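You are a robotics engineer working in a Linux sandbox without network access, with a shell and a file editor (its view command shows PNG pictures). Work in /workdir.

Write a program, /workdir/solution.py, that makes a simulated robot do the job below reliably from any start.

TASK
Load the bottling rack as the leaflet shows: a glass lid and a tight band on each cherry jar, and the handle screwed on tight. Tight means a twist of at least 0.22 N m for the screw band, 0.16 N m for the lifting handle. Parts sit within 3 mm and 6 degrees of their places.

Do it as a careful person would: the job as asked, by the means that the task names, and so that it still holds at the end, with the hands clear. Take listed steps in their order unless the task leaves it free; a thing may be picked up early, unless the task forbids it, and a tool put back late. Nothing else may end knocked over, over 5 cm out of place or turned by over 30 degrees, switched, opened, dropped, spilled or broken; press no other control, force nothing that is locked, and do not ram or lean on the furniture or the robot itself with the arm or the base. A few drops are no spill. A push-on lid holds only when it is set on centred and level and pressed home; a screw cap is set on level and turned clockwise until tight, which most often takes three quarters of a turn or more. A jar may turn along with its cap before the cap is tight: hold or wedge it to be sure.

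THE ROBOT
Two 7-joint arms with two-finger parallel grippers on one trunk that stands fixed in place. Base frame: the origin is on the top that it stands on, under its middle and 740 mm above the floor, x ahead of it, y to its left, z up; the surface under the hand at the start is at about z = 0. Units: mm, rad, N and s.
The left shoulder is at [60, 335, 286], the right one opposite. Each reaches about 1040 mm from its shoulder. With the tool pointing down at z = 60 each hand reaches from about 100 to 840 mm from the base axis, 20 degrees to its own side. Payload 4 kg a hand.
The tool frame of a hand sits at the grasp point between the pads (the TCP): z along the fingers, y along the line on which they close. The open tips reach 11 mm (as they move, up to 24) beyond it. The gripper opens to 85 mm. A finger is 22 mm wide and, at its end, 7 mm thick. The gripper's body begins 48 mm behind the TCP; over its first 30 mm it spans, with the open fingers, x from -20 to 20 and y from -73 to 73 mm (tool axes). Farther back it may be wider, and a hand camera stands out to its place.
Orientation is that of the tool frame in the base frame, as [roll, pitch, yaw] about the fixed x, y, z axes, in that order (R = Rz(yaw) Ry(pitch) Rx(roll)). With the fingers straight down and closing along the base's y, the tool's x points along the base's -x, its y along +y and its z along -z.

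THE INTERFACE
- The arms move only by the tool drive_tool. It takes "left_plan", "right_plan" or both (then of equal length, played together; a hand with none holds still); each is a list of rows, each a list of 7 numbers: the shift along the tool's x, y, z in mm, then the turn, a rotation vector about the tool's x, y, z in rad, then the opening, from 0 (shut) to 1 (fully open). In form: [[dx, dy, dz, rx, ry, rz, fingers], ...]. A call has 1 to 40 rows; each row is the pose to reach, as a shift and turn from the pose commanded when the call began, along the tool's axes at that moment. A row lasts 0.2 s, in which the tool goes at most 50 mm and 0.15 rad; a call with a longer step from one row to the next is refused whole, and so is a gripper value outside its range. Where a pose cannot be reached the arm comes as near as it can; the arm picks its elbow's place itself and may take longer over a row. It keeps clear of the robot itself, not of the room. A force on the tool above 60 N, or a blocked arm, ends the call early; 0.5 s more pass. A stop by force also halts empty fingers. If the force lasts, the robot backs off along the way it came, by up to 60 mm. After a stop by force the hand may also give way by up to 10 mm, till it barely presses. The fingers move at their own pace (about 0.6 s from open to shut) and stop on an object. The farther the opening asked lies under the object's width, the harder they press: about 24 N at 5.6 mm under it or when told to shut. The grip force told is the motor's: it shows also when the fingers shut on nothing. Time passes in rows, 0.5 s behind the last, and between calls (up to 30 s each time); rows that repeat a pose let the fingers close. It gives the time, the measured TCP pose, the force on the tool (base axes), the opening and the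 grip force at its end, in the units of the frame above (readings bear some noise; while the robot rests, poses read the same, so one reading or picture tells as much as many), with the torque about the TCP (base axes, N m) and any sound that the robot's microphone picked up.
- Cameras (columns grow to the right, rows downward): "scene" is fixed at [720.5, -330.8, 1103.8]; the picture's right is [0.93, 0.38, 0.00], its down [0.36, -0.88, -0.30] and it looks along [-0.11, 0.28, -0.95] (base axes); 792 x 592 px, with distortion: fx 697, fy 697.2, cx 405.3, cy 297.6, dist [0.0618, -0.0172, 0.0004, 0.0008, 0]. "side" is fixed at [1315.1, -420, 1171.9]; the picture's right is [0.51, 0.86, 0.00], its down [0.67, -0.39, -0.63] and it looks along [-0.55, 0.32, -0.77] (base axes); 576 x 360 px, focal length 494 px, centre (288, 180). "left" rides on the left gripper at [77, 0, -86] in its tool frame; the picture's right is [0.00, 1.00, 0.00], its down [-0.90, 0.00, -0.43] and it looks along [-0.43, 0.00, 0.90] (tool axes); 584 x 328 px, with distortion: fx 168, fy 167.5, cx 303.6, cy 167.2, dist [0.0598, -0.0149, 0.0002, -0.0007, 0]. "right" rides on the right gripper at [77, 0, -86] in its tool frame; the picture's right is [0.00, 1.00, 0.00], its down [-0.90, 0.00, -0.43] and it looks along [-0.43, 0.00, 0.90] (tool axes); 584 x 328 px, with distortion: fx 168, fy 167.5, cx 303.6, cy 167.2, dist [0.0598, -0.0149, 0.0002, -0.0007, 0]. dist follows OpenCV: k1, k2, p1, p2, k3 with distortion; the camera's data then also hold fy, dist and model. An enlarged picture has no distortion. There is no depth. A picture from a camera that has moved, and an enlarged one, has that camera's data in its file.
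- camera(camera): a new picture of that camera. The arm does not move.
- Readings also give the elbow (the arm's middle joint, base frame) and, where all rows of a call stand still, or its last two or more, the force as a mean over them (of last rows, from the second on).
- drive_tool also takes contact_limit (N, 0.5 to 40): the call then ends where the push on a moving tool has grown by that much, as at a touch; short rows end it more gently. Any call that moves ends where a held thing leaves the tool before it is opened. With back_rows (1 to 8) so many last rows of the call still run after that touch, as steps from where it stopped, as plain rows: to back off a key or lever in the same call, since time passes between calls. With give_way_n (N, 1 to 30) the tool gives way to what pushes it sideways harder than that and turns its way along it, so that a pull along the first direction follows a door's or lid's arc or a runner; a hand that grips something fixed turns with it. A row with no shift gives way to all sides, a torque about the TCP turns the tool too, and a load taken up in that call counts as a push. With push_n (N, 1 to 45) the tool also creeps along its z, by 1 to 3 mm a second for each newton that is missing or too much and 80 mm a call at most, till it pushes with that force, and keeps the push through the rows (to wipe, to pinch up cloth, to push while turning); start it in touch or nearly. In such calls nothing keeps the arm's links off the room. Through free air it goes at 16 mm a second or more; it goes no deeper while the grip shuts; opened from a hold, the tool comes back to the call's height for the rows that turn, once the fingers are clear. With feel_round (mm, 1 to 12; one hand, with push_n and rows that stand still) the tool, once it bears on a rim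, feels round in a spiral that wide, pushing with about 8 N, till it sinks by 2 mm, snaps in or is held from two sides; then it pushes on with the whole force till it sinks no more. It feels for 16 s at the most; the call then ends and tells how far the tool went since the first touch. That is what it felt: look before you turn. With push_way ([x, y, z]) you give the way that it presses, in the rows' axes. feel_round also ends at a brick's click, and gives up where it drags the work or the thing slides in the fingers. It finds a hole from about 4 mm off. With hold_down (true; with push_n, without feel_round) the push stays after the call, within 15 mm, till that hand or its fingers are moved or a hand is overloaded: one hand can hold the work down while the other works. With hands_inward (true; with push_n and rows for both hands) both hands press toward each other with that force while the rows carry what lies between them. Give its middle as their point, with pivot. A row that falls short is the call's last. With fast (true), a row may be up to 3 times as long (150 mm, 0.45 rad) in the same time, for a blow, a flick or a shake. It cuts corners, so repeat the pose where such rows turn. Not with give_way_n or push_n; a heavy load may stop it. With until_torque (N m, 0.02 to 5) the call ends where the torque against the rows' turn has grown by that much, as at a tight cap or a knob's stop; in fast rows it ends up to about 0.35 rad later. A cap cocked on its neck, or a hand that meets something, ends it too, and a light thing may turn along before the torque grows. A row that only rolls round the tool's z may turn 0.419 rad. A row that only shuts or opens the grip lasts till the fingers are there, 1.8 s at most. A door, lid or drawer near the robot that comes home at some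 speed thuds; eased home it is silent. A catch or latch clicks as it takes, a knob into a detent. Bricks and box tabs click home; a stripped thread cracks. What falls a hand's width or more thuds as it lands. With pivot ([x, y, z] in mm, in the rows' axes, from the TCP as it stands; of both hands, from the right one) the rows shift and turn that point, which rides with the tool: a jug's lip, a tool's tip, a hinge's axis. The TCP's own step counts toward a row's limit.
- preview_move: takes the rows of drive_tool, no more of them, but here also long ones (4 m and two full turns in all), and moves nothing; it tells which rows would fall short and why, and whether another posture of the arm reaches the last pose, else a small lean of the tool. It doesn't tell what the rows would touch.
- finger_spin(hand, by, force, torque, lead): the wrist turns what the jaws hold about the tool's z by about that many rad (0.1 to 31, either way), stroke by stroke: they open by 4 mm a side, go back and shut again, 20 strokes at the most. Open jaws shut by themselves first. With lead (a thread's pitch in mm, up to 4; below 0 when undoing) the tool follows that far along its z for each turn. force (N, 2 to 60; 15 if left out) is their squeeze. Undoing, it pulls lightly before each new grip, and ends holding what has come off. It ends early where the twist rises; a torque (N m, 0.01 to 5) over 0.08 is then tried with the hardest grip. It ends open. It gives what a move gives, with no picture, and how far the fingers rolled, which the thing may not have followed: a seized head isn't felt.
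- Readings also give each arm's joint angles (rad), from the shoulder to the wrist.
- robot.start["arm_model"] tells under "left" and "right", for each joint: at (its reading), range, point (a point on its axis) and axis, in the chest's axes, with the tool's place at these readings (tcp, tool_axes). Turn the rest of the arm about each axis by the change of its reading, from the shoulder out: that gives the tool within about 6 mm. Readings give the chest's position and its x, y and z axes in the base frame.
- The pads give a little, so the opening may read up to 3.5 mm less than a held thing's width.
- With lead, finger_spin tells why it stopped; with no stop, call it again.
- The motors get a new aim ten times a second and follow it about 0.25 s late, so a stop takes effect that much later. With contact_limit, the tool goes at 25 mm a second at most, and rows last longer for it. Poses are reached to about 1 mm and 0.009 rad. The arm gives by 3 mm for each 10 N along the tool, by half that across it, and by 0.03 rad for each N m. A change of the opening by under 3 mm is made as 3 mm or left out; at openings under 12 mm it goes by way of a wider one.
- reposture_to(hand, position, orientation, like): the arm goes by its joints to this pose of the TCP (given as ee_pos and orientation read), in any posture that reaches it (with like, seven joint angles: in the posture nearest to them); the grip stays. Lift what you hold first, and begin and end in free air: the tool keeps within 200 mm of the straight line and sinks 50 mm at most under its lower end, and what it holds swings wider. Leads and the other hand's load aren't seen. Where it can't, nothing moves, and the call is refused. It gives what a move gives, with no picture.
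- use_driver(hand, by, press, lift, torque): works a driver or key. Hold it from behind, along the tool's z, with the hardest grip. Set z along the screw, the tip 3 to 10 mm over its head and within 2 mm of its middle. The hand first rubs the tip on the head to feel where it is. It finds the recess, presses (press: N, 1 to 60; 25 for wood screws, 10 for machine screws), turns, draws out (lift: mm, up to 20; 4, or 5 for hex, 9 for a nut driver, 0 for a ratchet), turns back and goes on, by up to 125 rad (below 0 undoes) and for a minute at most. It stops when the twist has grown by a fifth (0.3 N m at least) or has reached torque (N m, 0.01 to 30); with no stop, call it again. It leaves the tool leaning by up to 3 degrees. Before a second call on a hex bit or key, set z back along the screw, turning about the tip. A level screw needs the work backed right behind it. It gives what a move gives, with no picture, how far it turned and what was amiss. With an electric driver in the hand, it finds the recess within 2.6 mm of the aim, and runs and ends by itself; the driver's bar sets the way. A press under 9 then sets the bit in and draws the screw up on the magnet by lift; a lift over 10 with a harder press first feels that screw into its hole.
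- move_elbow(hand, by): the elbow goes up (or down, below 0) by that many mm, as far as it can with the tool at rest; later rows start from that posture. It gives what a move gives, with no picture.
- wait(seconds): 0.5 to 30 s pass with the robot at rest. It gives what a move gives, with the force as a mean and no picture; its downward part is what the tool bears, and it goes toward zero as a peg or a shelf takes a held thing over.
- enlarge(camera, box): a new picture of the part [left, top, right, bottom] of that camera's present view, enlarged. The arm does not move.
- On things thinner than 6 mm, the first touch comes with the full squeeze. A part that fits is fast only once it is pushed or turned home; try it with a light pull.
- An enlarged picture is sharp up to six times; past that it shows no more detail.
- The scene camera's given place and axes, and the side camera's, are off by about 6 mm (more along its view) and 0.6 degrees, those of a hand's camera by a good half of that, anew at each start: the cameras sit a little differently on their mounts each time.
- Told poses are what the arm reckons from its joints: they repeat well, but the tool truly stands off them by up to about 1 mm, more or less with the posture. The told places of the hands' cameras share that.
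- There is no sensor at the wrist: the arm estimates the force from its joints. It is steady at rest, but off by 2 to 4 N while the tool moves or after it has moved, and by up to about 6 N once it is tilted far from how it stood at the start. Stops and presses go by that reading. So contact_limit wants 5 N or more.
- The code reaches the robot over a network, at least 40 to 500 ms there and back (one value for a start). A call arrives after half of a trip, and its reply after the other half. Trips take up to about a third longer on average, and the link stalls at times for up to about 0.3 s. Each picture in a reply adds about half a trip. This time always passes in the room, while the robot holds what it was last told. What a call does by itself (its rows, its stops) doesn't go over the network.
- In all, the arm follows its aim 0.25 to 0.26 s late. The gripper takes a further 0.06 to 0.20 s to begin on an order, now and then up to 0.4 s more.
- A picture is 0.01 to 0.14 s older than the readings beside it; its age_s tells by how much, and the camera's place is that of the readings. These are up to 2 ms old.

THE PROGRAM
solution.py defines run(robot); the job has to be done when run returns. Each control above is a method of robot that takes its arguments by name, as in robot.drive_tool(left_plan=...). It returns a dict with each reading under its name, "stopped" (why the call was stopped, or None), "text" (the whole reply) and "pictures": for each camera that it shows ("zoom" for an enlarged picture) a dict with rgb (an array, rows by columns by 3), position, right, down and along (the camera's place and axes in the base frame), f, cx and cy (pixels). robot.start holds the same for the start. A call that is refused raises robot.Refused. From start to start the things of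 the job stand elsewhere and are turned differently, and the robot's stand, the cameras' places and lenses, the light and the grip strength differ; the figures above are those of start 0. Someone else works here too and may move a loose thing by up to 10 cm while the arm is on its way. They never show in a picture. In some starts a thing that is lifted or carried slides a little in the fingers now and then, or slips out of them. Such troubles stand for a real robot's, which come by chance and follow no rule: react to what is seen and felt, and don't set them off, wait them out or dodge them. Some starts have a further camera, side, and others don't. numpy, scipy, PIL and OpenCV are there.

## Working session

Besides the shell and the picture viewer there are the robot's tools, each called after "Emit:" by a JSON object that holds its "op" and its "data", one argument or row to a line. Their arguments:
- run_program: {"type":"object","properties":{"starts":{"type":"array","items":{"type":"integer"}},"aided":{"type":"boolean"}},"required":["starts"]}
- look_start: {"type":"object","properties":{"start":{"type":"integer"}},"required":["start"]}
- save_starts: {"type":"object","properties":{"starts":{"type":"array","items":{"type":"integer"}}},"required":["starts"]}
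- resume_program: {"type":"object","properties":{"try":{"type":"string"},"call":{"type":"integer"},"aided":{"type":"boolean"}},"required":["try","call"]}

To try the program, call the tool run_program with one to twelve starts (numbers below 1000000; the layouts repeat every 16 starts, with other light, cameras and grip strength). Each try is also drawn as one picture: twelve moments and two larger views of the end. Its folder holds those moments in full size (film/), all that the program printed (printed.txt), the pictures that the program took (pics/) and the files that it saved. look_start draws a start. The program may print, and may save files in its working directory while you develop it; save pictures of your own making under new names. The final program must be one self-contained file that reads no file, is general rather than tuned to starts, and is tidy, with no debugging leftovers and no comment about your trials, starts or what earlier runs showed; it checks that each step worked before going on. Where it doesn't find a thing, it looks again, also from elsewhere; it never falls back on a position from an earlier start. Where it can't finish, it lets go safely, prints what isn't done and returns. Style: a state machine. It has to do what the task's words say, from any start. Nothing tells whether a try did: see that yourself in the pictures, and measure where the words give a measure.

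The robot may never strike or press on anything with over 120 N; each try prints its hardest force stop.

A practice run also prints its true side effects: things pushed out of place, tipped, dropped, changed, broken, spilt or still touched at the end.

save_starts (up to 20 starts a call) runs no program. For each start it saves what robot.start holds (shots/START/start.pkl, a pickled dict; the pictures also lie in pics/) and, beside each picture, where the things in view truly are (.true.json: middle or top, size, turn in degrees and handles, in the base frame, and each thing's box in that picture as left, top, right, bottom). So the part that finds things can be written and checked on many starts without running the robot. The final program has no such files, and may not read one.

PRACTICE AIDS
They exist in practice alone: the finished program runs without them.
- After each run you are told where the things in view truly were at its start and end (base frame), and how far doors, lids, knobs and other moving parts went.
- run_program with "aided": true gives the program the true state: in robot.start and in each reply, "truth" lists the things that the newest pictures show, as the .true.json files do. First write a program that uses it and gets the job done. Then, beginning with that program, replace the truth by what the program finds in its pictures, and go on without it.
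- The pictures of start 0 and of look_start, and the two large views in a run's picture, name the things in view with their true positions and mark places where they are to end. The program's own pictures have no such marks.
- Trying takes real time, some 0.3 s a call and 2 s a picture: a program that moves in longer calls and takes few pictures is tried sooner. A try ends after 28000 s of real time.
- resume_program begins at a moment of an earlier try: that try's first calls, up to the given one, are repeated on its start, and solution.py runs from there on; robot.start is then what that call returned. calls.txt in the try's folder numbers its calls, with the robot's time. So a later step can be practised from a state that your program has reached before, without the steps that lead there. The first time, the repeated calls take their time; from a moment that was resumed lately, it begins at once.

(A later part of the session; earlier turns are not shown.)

Emit:
{"op": "run_program", "data": {
  "starts": [616,633,650,667,684,701,718,735,752,769,786,803]
}}

```text
start 616: the program ran to its end; ended at 996 s after 526 calls; force stops 0; side effects: none; picture: runs/037_start616/film.png
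truly, at the start (base frame, mm): bottling rack middle [306.0, 220.0, 22.0], turned -90.0 degrees; cherry jar middle [425.0, 502.0, 46.0], turned 39.0 degrees; glass seal lid middle [494.0, 280.0, 7.0], turned 160.0 degrees; cherry jar middle [446.0, 189.0, 46.0], turned -166.0 degrees; glass seal lid middle [184.0, 146.0, 17.0], turned 28.0 degrees; cherry jar middle [266.0, 520.0, 46.0], turned -90.0 degrees; glass seal lid middle [421.0, -18.0, 17.0], turned -90.0 degrees; cherry jar middle [266.0, 410.0, 46.0], turned -90.0 degrees; glass seal lid middle [317.0, -51.0, 17.0], turned 100.0 degrees; screw band middle [231.0, -18.0, 21.0], turned -90.0 degrees; screw band middle [440.0, -106.0, 21.0], turned 127.0 degrees; screw band middle [320.0, -165.0, 17.0], turned -122.0 degrees; screw band middle [211.0, -181.0, 11.0], turned 122.0 degrees; lifting handle middle [421.0, 70.0, 70.0], turned -90.0 degrees; bottling rack leaflet middle [610.0, -155.0, 133.0], turned -88.0 degrees; bottling board middle [326.0, 220.0, 11.0], turned -90.0 degrees
truly, at the end (base frame, mm): bottling rack middle [306.0, 220.0, 22.0], turned -90.0 degrees; cherry jar middle [263.0, 177.0, 53.0], turned 31.0 degrees; glass seal lid middle [262.0, 264.0, 90.0], turned 164.0 degrees; cherry jar middle [263.0, 263.0, 53.0], turned -149.0 degrees; glass seal lid middle [263.0, 178.0, 90.0], turned 12.0 degrees; cherry jar middle [348.0, 177.0, 53.0], turned -90.0 degrees; glass seal lid middle [348.0, 177.0, 90.0], turned -107.0 degrees; cherry jar middle [349.0, 263.0, 53.0], turned -90.0 degrees; glass seal lid middle [348.0, 263.0, 90.0], turned 120.0 degrees; screw band middle [263.0, 177.0, 88.0], turned 81.0 degrees; screw band middle [348.0, 177.0, 88.0], turned -51.0 degrees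; screw band middle [349.0, 263.0, 88.0], turned 71.0 degrees; screw band middle [263.0, 263.0, 88.0], turned -82.0 degrees; lifting handle middle [306.0, 220.0, 82.0], turned -90.0 degrees
carry: the right arm was stopped: stopped in row 9 (right hand): the held thing left the tool; the commanded pose is now the measured one
The rack is loaded.

start 633: the program ran to its end; ended at 853 s after 490 calls; force stops 0; side effects: none; picture: runs/037_start633/film.png
truly, at the start (base frame, mm): bottling rack middle [430.0, -44.0, 22.0], turned 0.0 degrees; cherry jar middle [130.0, 36.0, 46.0], turned 0.0 degrees; glass seal lid middle [458.0, 89.0, 17.0], turned -154.0 degrees; cherry jar middle [210.0, 135.0, 43.0], turned -148.0 degrees; glass seal lid middle [580.0, -119.0, 17.0], turned 0.0 degrees; cherry jar middle [130.0, -84.0, 46.0], turned 0.0 degrees; glass seal lid middle [684.0, 113.0, 17.0], turned -20.0 degrees; cherry jar middle [240.0, -84.0, 46.0], turned 0.0 degrees; glass seal lid middle [677.0, -35.0, 17.0], turned 160.0 degrees; screw band middle [668.0, -119.0, 21.0], turned 0.0 degrees; screw band middle [756.0, 71.0, 21.0], turned 0.0 degrees; screw band middle [772.0, -25.0, 21.0], turned -103.0 degrees; screw band middle [829.0, -117.0, 11.0], turned 0.0 degrees; lifting handle middle [580.0, 71.0, 70.0], turned 0.0 degrees; bottling board middle [430.0, -24.0, 11.0], turned 0.0 degrees
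truly, at the end (base frame, mm): bottling rack middle [429.0, -44.0, 22.0], turned 0.0 degrees; cherry jar middle [472.0, -1.0, 53.0], turned -1.0 degrees; glass seal lid middle [471.0, -1.0, 90.0], turned -147.0 degrees; cherry jar middle [472.0, -87.0, 53.0], turned -119.0 degrees; glass seal lid middle [472.0, -87.0, 90.0], turned 6.0 degrees; cherry jar middle [386.0, -87.0, 53.0], turned 0.0 degrees; glass seal lid middle [387.0, 0.0, 90.0], turned -16.0 degrees; cherry jar middle [386.0, -1.0, 53.0], turned -1.0 degrees; glass seal lid middle [387.0, -87.0, 90.0], turned 133.0 degrees; screw band middle [472.0, -87.0, 88.0], turned 161.0 degrees; screw band middle [386.0, -1.0, 88.0], turned 179.0 degrees; screw band middle [472.0, -1.0, 88.0], turned 46.0 degrees; screw band middle [386.0, -87.0, 88.0], turned 172.0 degrees; lifting handle middle [429.0, -44.0, 82.0], turned 0.0 degrees
The rack is loaded.

start 650: the program ran to its end; ended at 809 s after 430 calls; force stops 0; side effects: none; picture: runs/037_start650/film.png
truly, at the start (base frame, mm): bottling rack middle [430.0, -44.0, 22.0], turned 0.0 degrees; cherry jar middle [149.0, 95.0, 46.0], turned 159.0 degrees; glass seal lid middle [313.0, 87.0, 17.0], turned 110.0 degrees; cherry jar middle [266.0, 9.0, 46.0], turned -25.0 degrees; glass seal lid middle [467.0, -166.0, 17.0], turned 154.0 degrees; cherry jar middle [130.0, -84.0, 46.0], turned 0.0 degrees; glass seal lid middle [691.0, 99.0, 17.0], turned 107.0 degrees; cherry jar middle [240.0, -84.0, 46.0], turned 0.0 degrees; glass seal lid middle [668.0, -24.0, 17.0], turned 0.0 degrees; screw band middle [668.0, -119.0, 21.0], turned 0.0 degrees; screw band middle [756.0, 71.0, 21.0], turned 0.0 degrees; screw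 band middle [756.0, -24.0, 21.0], turned 0.0 degrees; screw band middle [756.0, -119.0, 21.0], turned 0.0 degrees; lifting handle middle [580.0, 71.0, 70.0], turned 0.0 degrees; bottling board middle [430.0, -24.0, 11.0], turned 0.0 degrees
truly, at the end (base frame, mm): bottling rack middle [430.0, -44.0, 22.0], turned 0.0 degrees; cherry jar middle [387.0, -87.0, 53.0], turned 120.0 degrees; glass seal lid middle [387.0, -1.0, 90.0], turned 116.0 degrees; cherry jar middle [473.0, -87.0, 53.0], turned 1.0 degrees; glass seal lid middle [473.0, -86.0, 90.0], turned -179.0 degrees; cherry jar middle [387.0, -1.0, 53.0], turned 1.0 degrees; glass seal lid middle [386.0, -87.0, 90.0], turned 125.0 degrees; cherry jar middle [473.0, -1.0, 53.0], turned -1.0 degrees; glass seal lid middle [474.0, -1.0, 90.0], turned 11.0 degrees; screw band middle [473.0, -87.0, 88.0], turned -166.0 degrees; screw band middle [387.0, -1.0, 88.0], turned -170.0 degrees; screw band middle [473.0, -1.0, 88.0], turned -166.0 degrees; screw band middle [387.0, -87.0, 88.0], turned -175.0 degrees; lifting handle middle [430.0, -44.0, 82.0], turned 0.0 degrees
The rack is loaded.

start 667: the program ran to its end; ended at 1025 s after 461 calls; force stops 0; side effects: none; picture: runs/037_start667/film.png
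truly, at the start (base frame, mm): bottling rack middle [421.0, -29.0, 22.0], turned -110.0 degrees; cherry jar middle [183.0, 68.0, 46.0], turned -5.0 degrees; glass seal lid middle [604.0, -26.0, 17.0], turned -104.0 degrees; cherry jar middle [499.0, 140.0, 42.0], turned -94.0 degrees; glass seal lid middle [480.0, -196.0, 7.0], turned -154.0 degrees; cherry jar middle [130.0, -84.0, 46.0], turned 0.0 degrees; glass seal lid middle [668.0, 71.0, 17.0], turned 0.0 degrees; cherry jar middle [240.0, -84.0, 46.0], turned 0.0 degrees; glass seal lid middle [701.0, -33.0, 17.0], turned -2.0 degrees; screw band middle [668.0, -119.0, 21.0], turned 0.0 degrees; screw band middle [743.0, 92.0, 21.0], turned -53.0 degrees; screw band middle [810.0, -17.0, 18.0], turned -26.0 degrees; screw band middle [815.0, -142.0, 17.0], turned 172.0 degrees; lifting handle middle [580.0, 71.0, 70.0], turned 0.0 degrees; bottling board middle [430.0, -24.0, 11.0], turned 0.0 degrees
truly, at the end (base frame, mm): bottling rack middle [421.0, -29.0, 22.0], turned -110.0 degrees; cherry jar middle [395.0, 26.0, 53.0], turned 9.0 degrees; glass seal lid middle [476.0, -3.0, 90.0], turned -85.0 degrees; cherry jar middle [365.0, -55.0, 53.0], turned -110.0 degrees; glass seal lid middle [445.0, -84.0, 90.0], turned -165.0 degrees; cherry jar middle [446.0, -84.0, 53.0], turned 10.0 degrees; glass seal lid middle [365.0, -55.0, 90.0], turned -20.0 degrees; cherry jar middle [476.0, -4.0, 53.0], turned 12.0 degrees; glass seal lid middle [396.0, 26.0, 90.0], turned 16.0 degrees; screw band middle [446.0, -84.0, 88.0], turned 157.0 degrees; screw band middle [476.0, -4.0, 88.0], turned 113.0 degrees; screw band middle [395.0, 26.0, 88.0], turned 132.0 degrees; screw band middle [365.0, -55.0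, 88.0], turned 0.0 degrees; lifting handle middle [421.0, -29.0, 82.0], turned 70.0 degrees
The rack is loaded.

start 684: the program ran to its end; ended at 855 s after 453 calls; force stops 0; side effects: none; picture: runs/037_start684/film.png
truly, at the start (base frame, mm): bottling rack middle [430.0, -44.0, 22.0], turned 0.0 degrees; cherry jar middle [195.0, 118.0, 46.0], turned -19.0 degrees; glass seal lid middle [321.0, 78.0, 17.0], turned 27.0 degrees; cherry jar middle [401.0, 88.0, 46.0], turned 152.0 degrees; glass seal lid middle [488.0, -206.0, 7.0], turned -162.0 degrees; cherry jar middle [130.0, -84.0, 46.0], turned 0.0 degrees; glass seal lid middle [688.0, 36.0, 17.0], turned 4.0 degrees; cherry jar middle [240.0, -84.0, 46.0], turned 0.0 degrees; glass seal lid middle [668.0, -24.0, 17.0], turned 0.0 degrees; screw band middle [668.0, -119.0, 21.0], turned 0.0 degrees; screw band middle [816.0, 100.0, 17.0], turned -126.0 degrees; screw band middle [757.0, 1.0, 21.0], turned 90.0 degrees; screw band middle [756.0, -119.0, 21.0], turned 0.0 degrees; lifting handle middle [580.0, 71.0, 70.0], turned 0.0 degrees; bottling board middle [430.0, -24.0, 11.0], turned 0.0 degrees; bottling rack leaflet middle [838.0, 259.0, 133.0], turned 0.0 degrees
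truly, at the end (base frame, mm): bottling rack middle [430.0, -44.0, 22.0], turned 0.0 degrees; cherry jar middle [387.0, -87.0, 53.0], turned -59.0 degrees; glass seal lid middle [387.0, -1.0, 90.0], turned 31.0 degrees; cherry jar middle [472.0, -87.0, 53.0], turned 180.0 degrees; glass seal lid middle [472.0, -87.0, 90.0], turned -155.0 degrees; cherry jar middle [387.0, 0.0, 53.0], turned 1.0 degrees; glass seal lid middle [387.0, -86.0, 90.0], turned 19.0 degrees; cherry jar middle [473.0, -1.0, 53.0], turned -1.0 degrees; glass seal lid middle [472.0, -1.0, 90.0], turned -8.0 degrees; screw band middle [472.0, -87.0, 88.0], turned 178.0 degrees; screw band middle [387.0, 0.0, 88.0], turned 82.0 degrees; screw band middle [473.0, -1.0, 88.0], turned -115.0 degrees; screw band middle [387.0, -87.0, 88.0], turned 159.0 degrees; lifting handle middle [430.0, -44.0, 82.0], turned 0.0 degrees
grasp: the band doesn't lie as it seemed to
The rack is loaded.

start 701: the program ran to its end; ended at 1014 s after 510 calls; force stops 0; side effects: none; picture: runs/037_start701/film.png
truly, at the start (base frame, mm): bottling rack middle [430.0, -44.0, 22.0], turned 0.0 degrees; cherry jar middle [120.0, 40.0, 46.0], turned -90.0 degrees; glass seal lid middle [575.0, 9.0, 17.0], turned 142.0 degrees; cherry jar middle [315.0, 88.0, 46.0], turned -99.0 degrees; glass seal lid middle [487.0, -183.0, 12.0], turned 86.0 degrees; cherry jar middle [130.0, -84.0, 46.0], turned 0.0 degrees; glass seal lid middle [673.0, 51.0, 17.0], turned -7.0 degrees; cherry jar middle [240.0, -84.0, 46.0], turned 0.0 degrees; glass seal lid middle [698.0, -32.0, 17.0], turned 86.0 degrees; screw band middle [668.0, -119.0, 21.0], turned 0.0 degrees; screw band middle [756.0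, 103.0, 21.0], turned -28.0 degrees; screw band middle [799.0, -49.0, 21.0], turned -96.0 degrees; screw band middle [820.0, -139.0, 16.0], turned -151.0 degrees; lifting handle middle [580.0, 71.0, 70.0], turned 0.0 degrees; bottling board middle [430.0, -24.0, 11.0], turned 0.0 degrees
truly, at the end (base frame, mm): bottling rack middle [430.0, -44.0, 22.0], turned 0.0 degrees; cherry jar middle [473.0, 0.0, 53.0], turned -120.0 degrees; glass seal lid middle [473.0, 0.0, 90.0], turned 123.0 degrees; cherry jar middle [472.0, -87.0, 53.0], turned -120.0 degrees; glass seal lid middle [386.0, -86.0, 90.0], turned 85.0 degrees; cherry jar middle [386.0, -86.0, 53.0], turned 0.0 degrees; glass seal lid middle [472.0, -86.0, 90.0], turned -6.0 degrees; cherry jar middle [386.0, 0.0, 53.0], turned 0.0 degrees; glass seal lid middle [386.0, 0.0, 90.0], turned 88.0 degrees; screw band middle [472.0, -87.0, 88.0], turned -168.0 degrees; screw band middle [473.0, 0.0, 88.0], turned 132.0 degrees; screw band middle [386.0, -86.0, 88.0], turned 59.0 degrees; screw band middle [386.0, 0.0, 88.0], turned 39.0 degrees; lifting handle middle [430.0, -44.0, 82.0], turned 0.0 degrees
grasp: the jar is not where it was
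The rack is loaded.

start 718: the program ran to its end; ended at 992 s after 494 calls; force stops 0; side effects: none; picture: runs/037_start718/film.png
truly, at the start (base frame, mm): bottling rack middle [385.0, 13.0, 22.0], turned 86.0 degrees; cherry jar middle [111.0, 107.0, 46.0], turned 120.0 degrees; glass seal lid middle [470.0, 149.0, 7.0], turned 143.0 degrees; cherry jar middle [216.0, 62.0, 46.0], turned 23.0 degrees; glass seal lid middle [580.0, -119.0, 17.0], turned 0.0 degrees; cherry jar middle [130.0, -84.0, 46.0], turned 0.0 degrees; glass seal lid middle [672.0, 61.0, 17.0], turned 84.0 degrees; cherry jar middle [240.0, -84.0, 46.0], turned 0.0 degrees; glass seal lid middle [668.0, -24.0, 17.0], turned 0.0 degrees; screw band middle [668.0, -119.0, 21.0], turned 0.0 degrees; screw band middle [767.0, 105.0, 21.0], turned -49.0 degrees; screw band middle [766.0, -18.0, 21.0], turned 57.0 degrees; screw band middle [853.0, -141.0, 11.0], turned 162.0 degrees; lifting handle middle [580.0, 71.0, 70.0], turned 0.0 degrees; bottling board middle [430.0, -24.0, 11.0], turned 0.0 degrees
truly, at the end (base frame, mm): bottling rack middle [385.0, 13.0, 22.0], turned 86.0 degrees; cherry jar middle [344.0, 59.0, 53.0], turned 146.0 degrees; glass seal lid middle [345.0, 59.0, 90.0], turned 144.0 degrees; cherry jar middle [339.0, -27.0, 53.0], turned 26.0 degrees; glass seal lid middle [425.0, -33.0, 90.0], turned 3.0 degrees; cherry jar middle [424.0, -33.0, 53.0], turned 27.0 degrees; glass seal lid middle [339.0, -27.0, 90.0], turned 82.0 degrees; cherry jar middle [430.0, 53.0, 53.0], turned 26.0 degrees; glass seal lid middle [430.0, 52.0, 90.0], turned 3.0 degrees; screw band middle [424.0, -33.0, 88.0], turned 153.0 degrees; screw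 band middle [339.0, -27.0, 88.0], turned 104.0 degrees; screw band middle [430.0, 53.0, 88.0], turned -118.0 degrees; screw band middle [344.0, 59.0, 88.0], turned -36.0 degrees; lifting handle middle [385.0, 13.0, 82.0], turned 86.0 degrees
carry: the left arm was stopped: stopped in row 3 (left hand): the held thing left the tool; the commanded pose is now the measured one
grasp: the band is not where it was
The rack is loaded.

start 735: the program ran to its end; ended at 934 s after 479 calls; force stops 0; side effects: none; picture: runs/037_start735/film.png
truly, at the start (base frame, mm): bottling rack middle [419.0, 138.0, 18.0], turned 10.0 degrees; cherry jar middle [111.0, 119.0, 46.0], turned 127.0 degrees; glass seal lid middle [562.0, -6.0, 17.0], turned -133.0 degrees; cherry jar middle [455.0, -33.0, 46.0], turned 108.0 degrees; glass seal lid middle [471.0, -148.0, 17.0], turned 138.0 degrees; cherry jar middle [130.0, -84.0, 46.0], turned 0.0 degrees; glass seal lid middle [668.0, 71.0, 17.0], turned 0.0 degrees; cherry jar middle [240.0, -84.0, 46.0], turned 0.0 degrees; glass seal lid middle [668.0, -24.0, 17.0], turned 0.0 degrees; screw band middle [668.0, -119.0, 21.0], turned 0.0 degrees; screw band middle [788.0, 111.0, 18.0], turned 79.0 degrees; screw band middle [810.0, 1.0, 18.0], turned -61.0 degrees; screw band middle [824.0, -114.0, 16.0], turned -146.0 degrees; lifting handle middle [580.0, 71.0, 70.0], turned 0.0 degrees; bottling board middle [430.0, -24.0, 11.0], turned 0.0 degrees
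truly, at the end (base frame, mm): bottling rack middle [238.0, 28.0, 22.0], turned 10.0 degrees; cherry jar middle [203.0, -22.0, 53.0], turned 131.0 degrees; glass seal lid middle [272.0, 78.0, 90.0], turned -130.0 degrees; cherry jar middle [187.0, 62.0, 53.0], turned 130.0 degrees; glass seal lid middle [287.0, -6.0, 90.0], turned 149.0 degrees; cherry jar middle [287.0, -7.0, 53.0], turned 10.0 degrees; glass seal lid middle [188.0, 62.0, 90.0], turned 11.0 degrees; cherry jar middle [272.0, 78.0, 53.0], turned 10.0 degrees; glass seal lid middle [203.0, -22.0, 90.0], turned 1.0 degrees; screw band middle [287.0, -7.0, 88.0], turned -179.0 degrees; screw band middle [272.0, 78.0, 88.0], turned -112.0 degrees; screw band middle [203.0, -22.0, 88.0], turned 146.0 degrees; screw band middle [187.0, 62.0, 88.0], turned 20.0 degrees; lifting handle middle [238.0, 28.0, 82.0], turned 11.0 degrees
The rack is loaded.

start 752: the program ran to its end; ended at 1013 s after 470 calls; force stops 0; side effects: none; picture: runs/037_start752/film.png
truly, at the start (base frame, mm): bottling rack middle [430.0, -44.0, 22.0], turned 0.0 degrees; cherry jar middle [107.0, 71.0, 46.0], turned 56.0 degrees; glass seal lid middle [509.0, 102.0, 17.0], turned 84.0 degrees; cherry jar middle [399.0, 88.0, 46.0], turned 8.0 degrees; glass seal lid middle [476.0, -176.0, 14.0], turned 173.0 degrees; cherry jar middle [130.0, -84.0, 46.0], turned 0.0 degrees; glass seal lid middle [691.0, 86.0, 17.0], turned 85.0 degrees; cherry jar middle [240.0, -84.0, 46.0], turned 0.0 degrees; glass seal lid middle [670.0, 10.0, 17.0], turned 4.0 degrees; screw band middle [668.0, -119.0, 21.0], turned 0.0 degrees; screw band middle [799.0, 99.0, 20.0], turned 155.0 degrees; screw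 band middle [806.0, -9.0, 19.0], turned 99.0 degrees; screw band middle [756.0, -119.0, 21.0], turned 0.0 degrees; lifting handle middle [580.0, 71.0, 70.0], turned 0.0 degrees; bottling board middle [430.0, -24.0, 11.0], turned 0.0 degrees; bottling rack leaflet middle [773.0, 260.0, 133.0], turned 0.0 degrees
truly, at the end (base frame, mm): bottling rack middle [430.0, -44.0, 22.0], turned 0.0 degrees; cherry jar middle [473.0, -1.0, 53.0], turned 60.0 degrees; glass seal lid middle [473.0, 0.0, 90.0], turned 68.0 degrees; cherry jar middle [473.0, -87.0, 53.0], turned 1.0 degrees; glass seal lid middle [387.0, -87.0, 90.0], turned 177.0 degrees; cherry jar middle [387.0, -1.0, 53.0], turned 0.0 degrees; glass seal lid middle [387.0, 0.0, 90.0], turned 89.0 degrees; cherry jar middle [387.0, -86.0, 53.0], turned 0.0 degrees; glass seal lid middle [472.0, -87.0, 90.0], turned -11.0 degrees; screw band middle [473.0, -87.0, 88.0], turned -175.0 degrees; screw band middle [387.0, -86.0, 88.0], turned -29.0 degrees; screw band middle [387.0, -1.0, 88.0], turned -69.0 degrees; screw band middle [473.0, -1.0, 88.0], turned -174.0 degrees; lifting handle middle [430.0, -44.0, 82.0], turned 0.0 degrees
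approach: the jar is not where it was
The rack is loaded.

start 769: the program ran to its end; ended at 900 s after 466 calls; force stops 0; side effects: none; picture: runs/037_start769/film.png
truly, at the start (base frame, mm): bottling rack middle [430.0, -44.0, 22.0], turned 0.0 degrees; cherry jar middle [147.0, 97.0, 46.0], turned -3.0 degrees; glass seal lid middle [486.0, 144.0, 7.0], turned 38.0 degrees; cherry jar middle [296.0, 97.0, 46.0], turned -167.0 degrees; glass seal lid middle [580.0, -119.0, 17.0], turned 0.0 degrees; cherry jar middle [130.0, -84.0, 46.0], turned 0.0 degrees; glass seal lid middle [686.0, 65.0, 17.0], turned 45.0 degrees; cherry jar middle [240.0, -84.0, 46.0], turned 0.0 degrees; glass seal lid middle [681.0, -13.0, 17.0], turned -145.0 degrees; screw band middle [668.0, -119.0, 21.0], turned 0.0 degrees; screw band middle [796.0, 49.0, 21.0], turned -167.0 degrees; screw band middle [820.0, -44.0, 16.0], turned 27.0 degrees; screw band middle [824.0, -172.0, 15.0], turned 44.0 degrees; lifting handle middle [580.0, 71.0, 70.0], turned 0.0 degrees; bottling board middle [430.0, -24.0, 11.0], turned 0.0 degrees
truly, at the end (base frame, mm): bottling rack middle [430.0, -44.0, 22.0], turned 0.0 degrees; cherry jar middle [386.0, -86.0, 53.0], turned 0.0 degrees; glass seal lid middle [387.0, -1.0, 90.0], turned 44.0 degrees; cherry jar middle [472.0, -87.0, 53.0], turned -180.0 degrees; glass seal lid middle [472.0, -87.0, 90.0], turned 5.0 degrees; cherry jar middle [387.0, -1.0, 53.0], turned -1.0 degrees; glass seal lid middle [387.0, -86.0, 90.0], turned 46.0 degrees; cherry jar middle [473.0, -1.0, 53.0], turned -1.0 degrees; glass seal lid middle [473.0, -1.0, 90.0], turned -158.0 degrees; screw band middle [472.0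, -87.0, 88.0], turned 157.0 degrees; screw band middle [473.0, -1.0, 88.0], turned 4.0 degrees; screw band middle [386.0, -86.0, 88.0], turned -166.0 degrees; screw band middle [387.0, -1.0, 88.0], turned -164.0 degrees; lifting handle middle [430.0, -44.0, 82.0], turned 0.0 degrees
grasp: the band doesn't lie as it seemed to
The rack is loaded.

start 786: the program ran to its end; ended at 864 s after 475 calls; force stops 0; side effects: none; picture: runs/037_start786/film.png
truly, at the start (base frame, mm): bottling rack middle [430.0, -44.0, 22.0], turned 0.0 degrees; cherry jar middle [143.0, 140.0, 42.0], turned 129.0 degrees; glass seal lid middle [465.0, 87.0, 17.0], turned -68.0 degrees; cherry jar middle [283.0, 36.0, 46.0], turned -120.0 degrees; glass seal lid middle [587.0, -58.0, 17.0], turned 20.0 degrees; cherry jar middle [130.0, -84.0, 46.0], turned 0.0 degrees; glass seal lid middle [678.0, 104.0, 17.0], turned -44.0 degrees; cherry jar middle [240.0, -84.0, 46.0], turned 0.0 degrees; glass seal lid middle [673.0, 8.0, 17.0], turned 173.0 degrees; screw band middle [668.0, -119.0, 21.0], turned 0.0 degrees; screw band middle [756.0, 71.0, 21.0], turned 0.0 degrees; screw band middle [786.0, -39.0, 21.0], turned 60.0 degrees; screw band middle [819.0, -164.0, 16.0], turned 173.0 degrees; lifting handle middle [580.0, 71.0, 70.0], turned 0.0 degrees; bottling board middle [430.0, -24.0, 11.0], turned 0.0 degrees; bottling rack leaflet middle [845.0, 250.0, 133.0], turned 0.0 degrees
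truly, at the end (base frame, mm): bottling rack middle [430.0, -44.0, 22.0], turned 0.0 degrees; cherry jar middle [473.0, -1.0, 53.0], turned 118.0 degrees; glass seal lid middle [472.0, -1.0, 90.0], turned -79.0 degrees; cherry jar middle [472.0, -87.0, 53.0], turned -121.0 degrees; glass seal lid middle [472.0, -87.0, 90.0], turned 34.0 degrees; cherry jar middle [387.0, -87.0, 53.0], turned -1.0 degrees; glass seal lid middle [387.0, 0.0, 90.0], turned -49.0 degrees; cherry jar middle [387.0, -1.0, 53.0], turned 0.0 degrees; glass seal lid middle [387.0, -87.0, 90.0], turned -166.0 degrees; screw band middle [472.0, -87.0, 88.0], turned 180.0 degrees; screw band middle [473.0, -1.0, 88.0], turned 176.0 degrees; screw band middle [387.0, -87.0, 88.0], turned -124.0 degrees; screw band middle [387.0, -1.0, 88.0], turned -38.0 degrees; lifting handle middle [430.0, -44.0, 82.0], turned 0.0 degrees
carry: the left arm was stopped: stopped in row 3 (left hand): the held thing left the tool; the commanded pose is now the measured one
The rack is loaded.

start 803: the program ran to its end; ended at 929 s after 453 calls; force stops 0; side effects: none; picture: runs/037_start803/film.png
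truly, at the start (base frame, mm): bottling rack middle [401.0, -10.0, 22.0], turned -123.0 degrees; cherry jar middle [189.0, 118.0, 46.0], turned 70.0 degrees; glass seal lid middle [563.0, 127.0, 15.0], turned -173.0 degrees; cherry jar middle [240.0, 36.0, 46.0], turned 0.0 degrees; glass seal lid middle [571.0, -68.0, 17.0], turned 171.0 degrees; cherry jar middle [130.0, -84.0, 46.0], turned 0.0 degrees; glass seal lid middle [668.0, 71.0, 17.0], turned 0.0 degrees; cherry jar middle [240.0, -84.0, 46.0], turned 0.0 degrees; glass seal lid middle [668.0, -24.0, 17.0], turned 0.0 degrees; screw band middle [668.0, -119.0, 21.0], turned 0.0 degrees; screw band middle [737.0, 94.0, 21.0], turned 155.0 degrees; screw band middle [777.0, -1.0, 21.0], turned 71.0 degrees; screw band middle [826.0, -148.0, 15.0], turned 119.0 degrees; lifting handle middle [580.0, 71.0, 70.0], turned 0.0 degrees; bottling board middle [430.0, -24.0, 11.0], turned 0.0 degrees
truly, at the end (base frame, mm): bottling rack middle [401.0, -9.0, 22.0], turned -123.0 degrees; cherry jar middle [341.0, -22.0, 53.0], turned 57.0 degrees; glass seal lid middle [388.0, 49.0, 90.0], turned -171.0 degrees; cherry jar middle [414.0, -69.0, 53.0], turned -2.0 degrees; glass seal lid middle [460.0, 4.0, 90.0], turned -173.0 degrees; cherry jar middle [388.0, 49.0, 53.0], turned -3.0 degrees; glass seal lid middle [340.0, -22.0, 90.0], turned -13.0 degrees; cherry jar middle [460.0, 4.0, 53.0], turned -3.0 degrees; glass seal lid middle [414.0, -69.0, 90.0], turned 8.0 degrees; screw band middle [460.0, 4.0, 88.0], turned 154.0 degrees; screw band middle [414.0, -69.0, 88.0], turned -31.0 degrees; screw band middle [388.0, 49.0, 88.0], turned -109.0 degrees; screw band middle [341.0, -22.0, 88.0],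 turned -55.0 degrees; lifting handle middle [401.0, -9.0, 82.0], turned 57.0 degrees
The rack is loaded.
```

View /workdir/runs/037_start718/film.png

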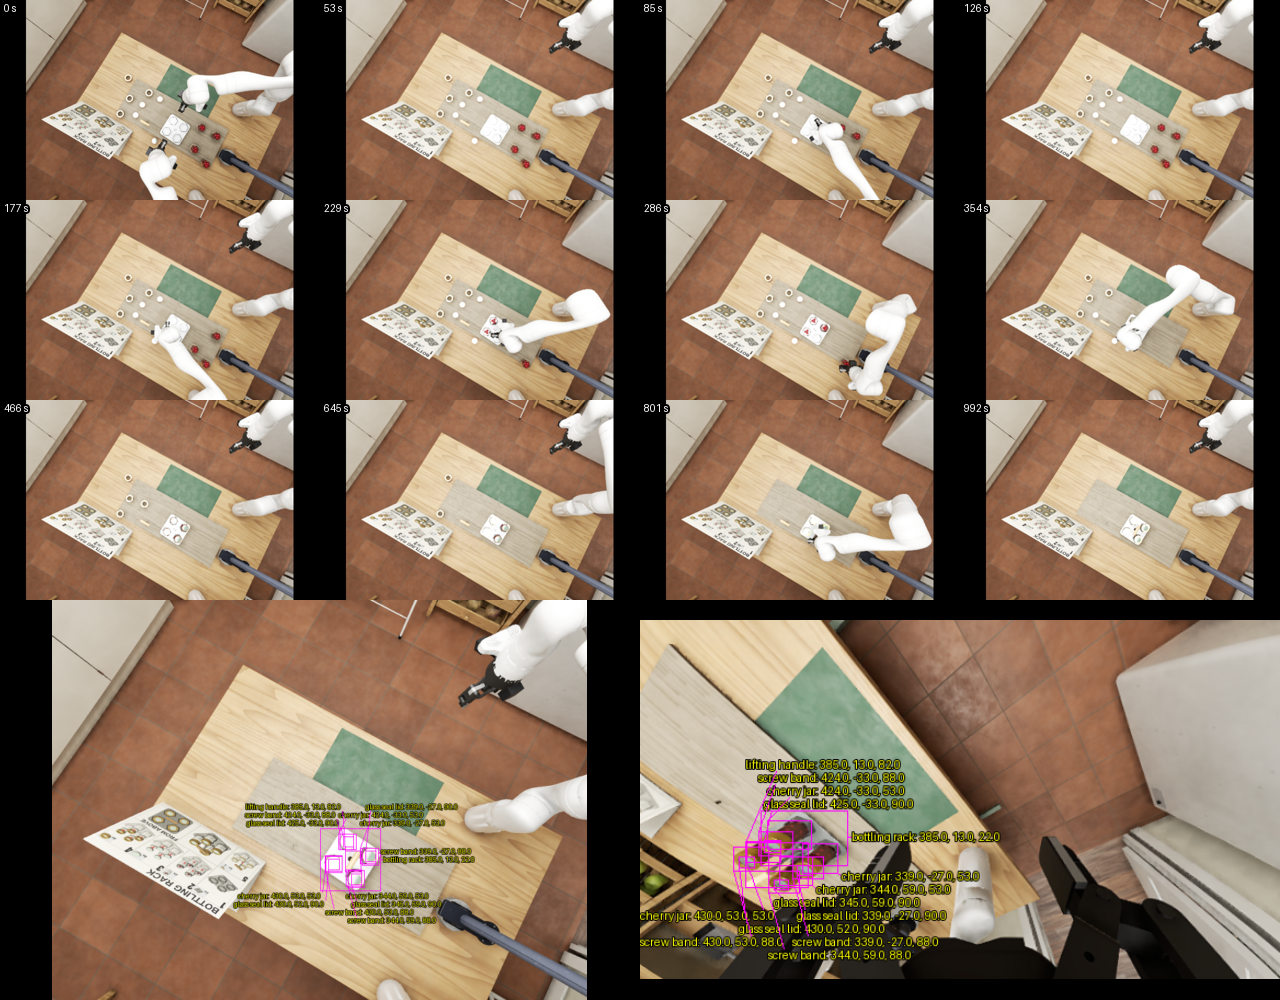

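```bash
cd /workdir; cmp solution.py runs/037_start718/solution.py && cmp solution.py dev/final_v3.py && echo "solution.py is the tried version"
```

```text
solution.py is the tried version
```

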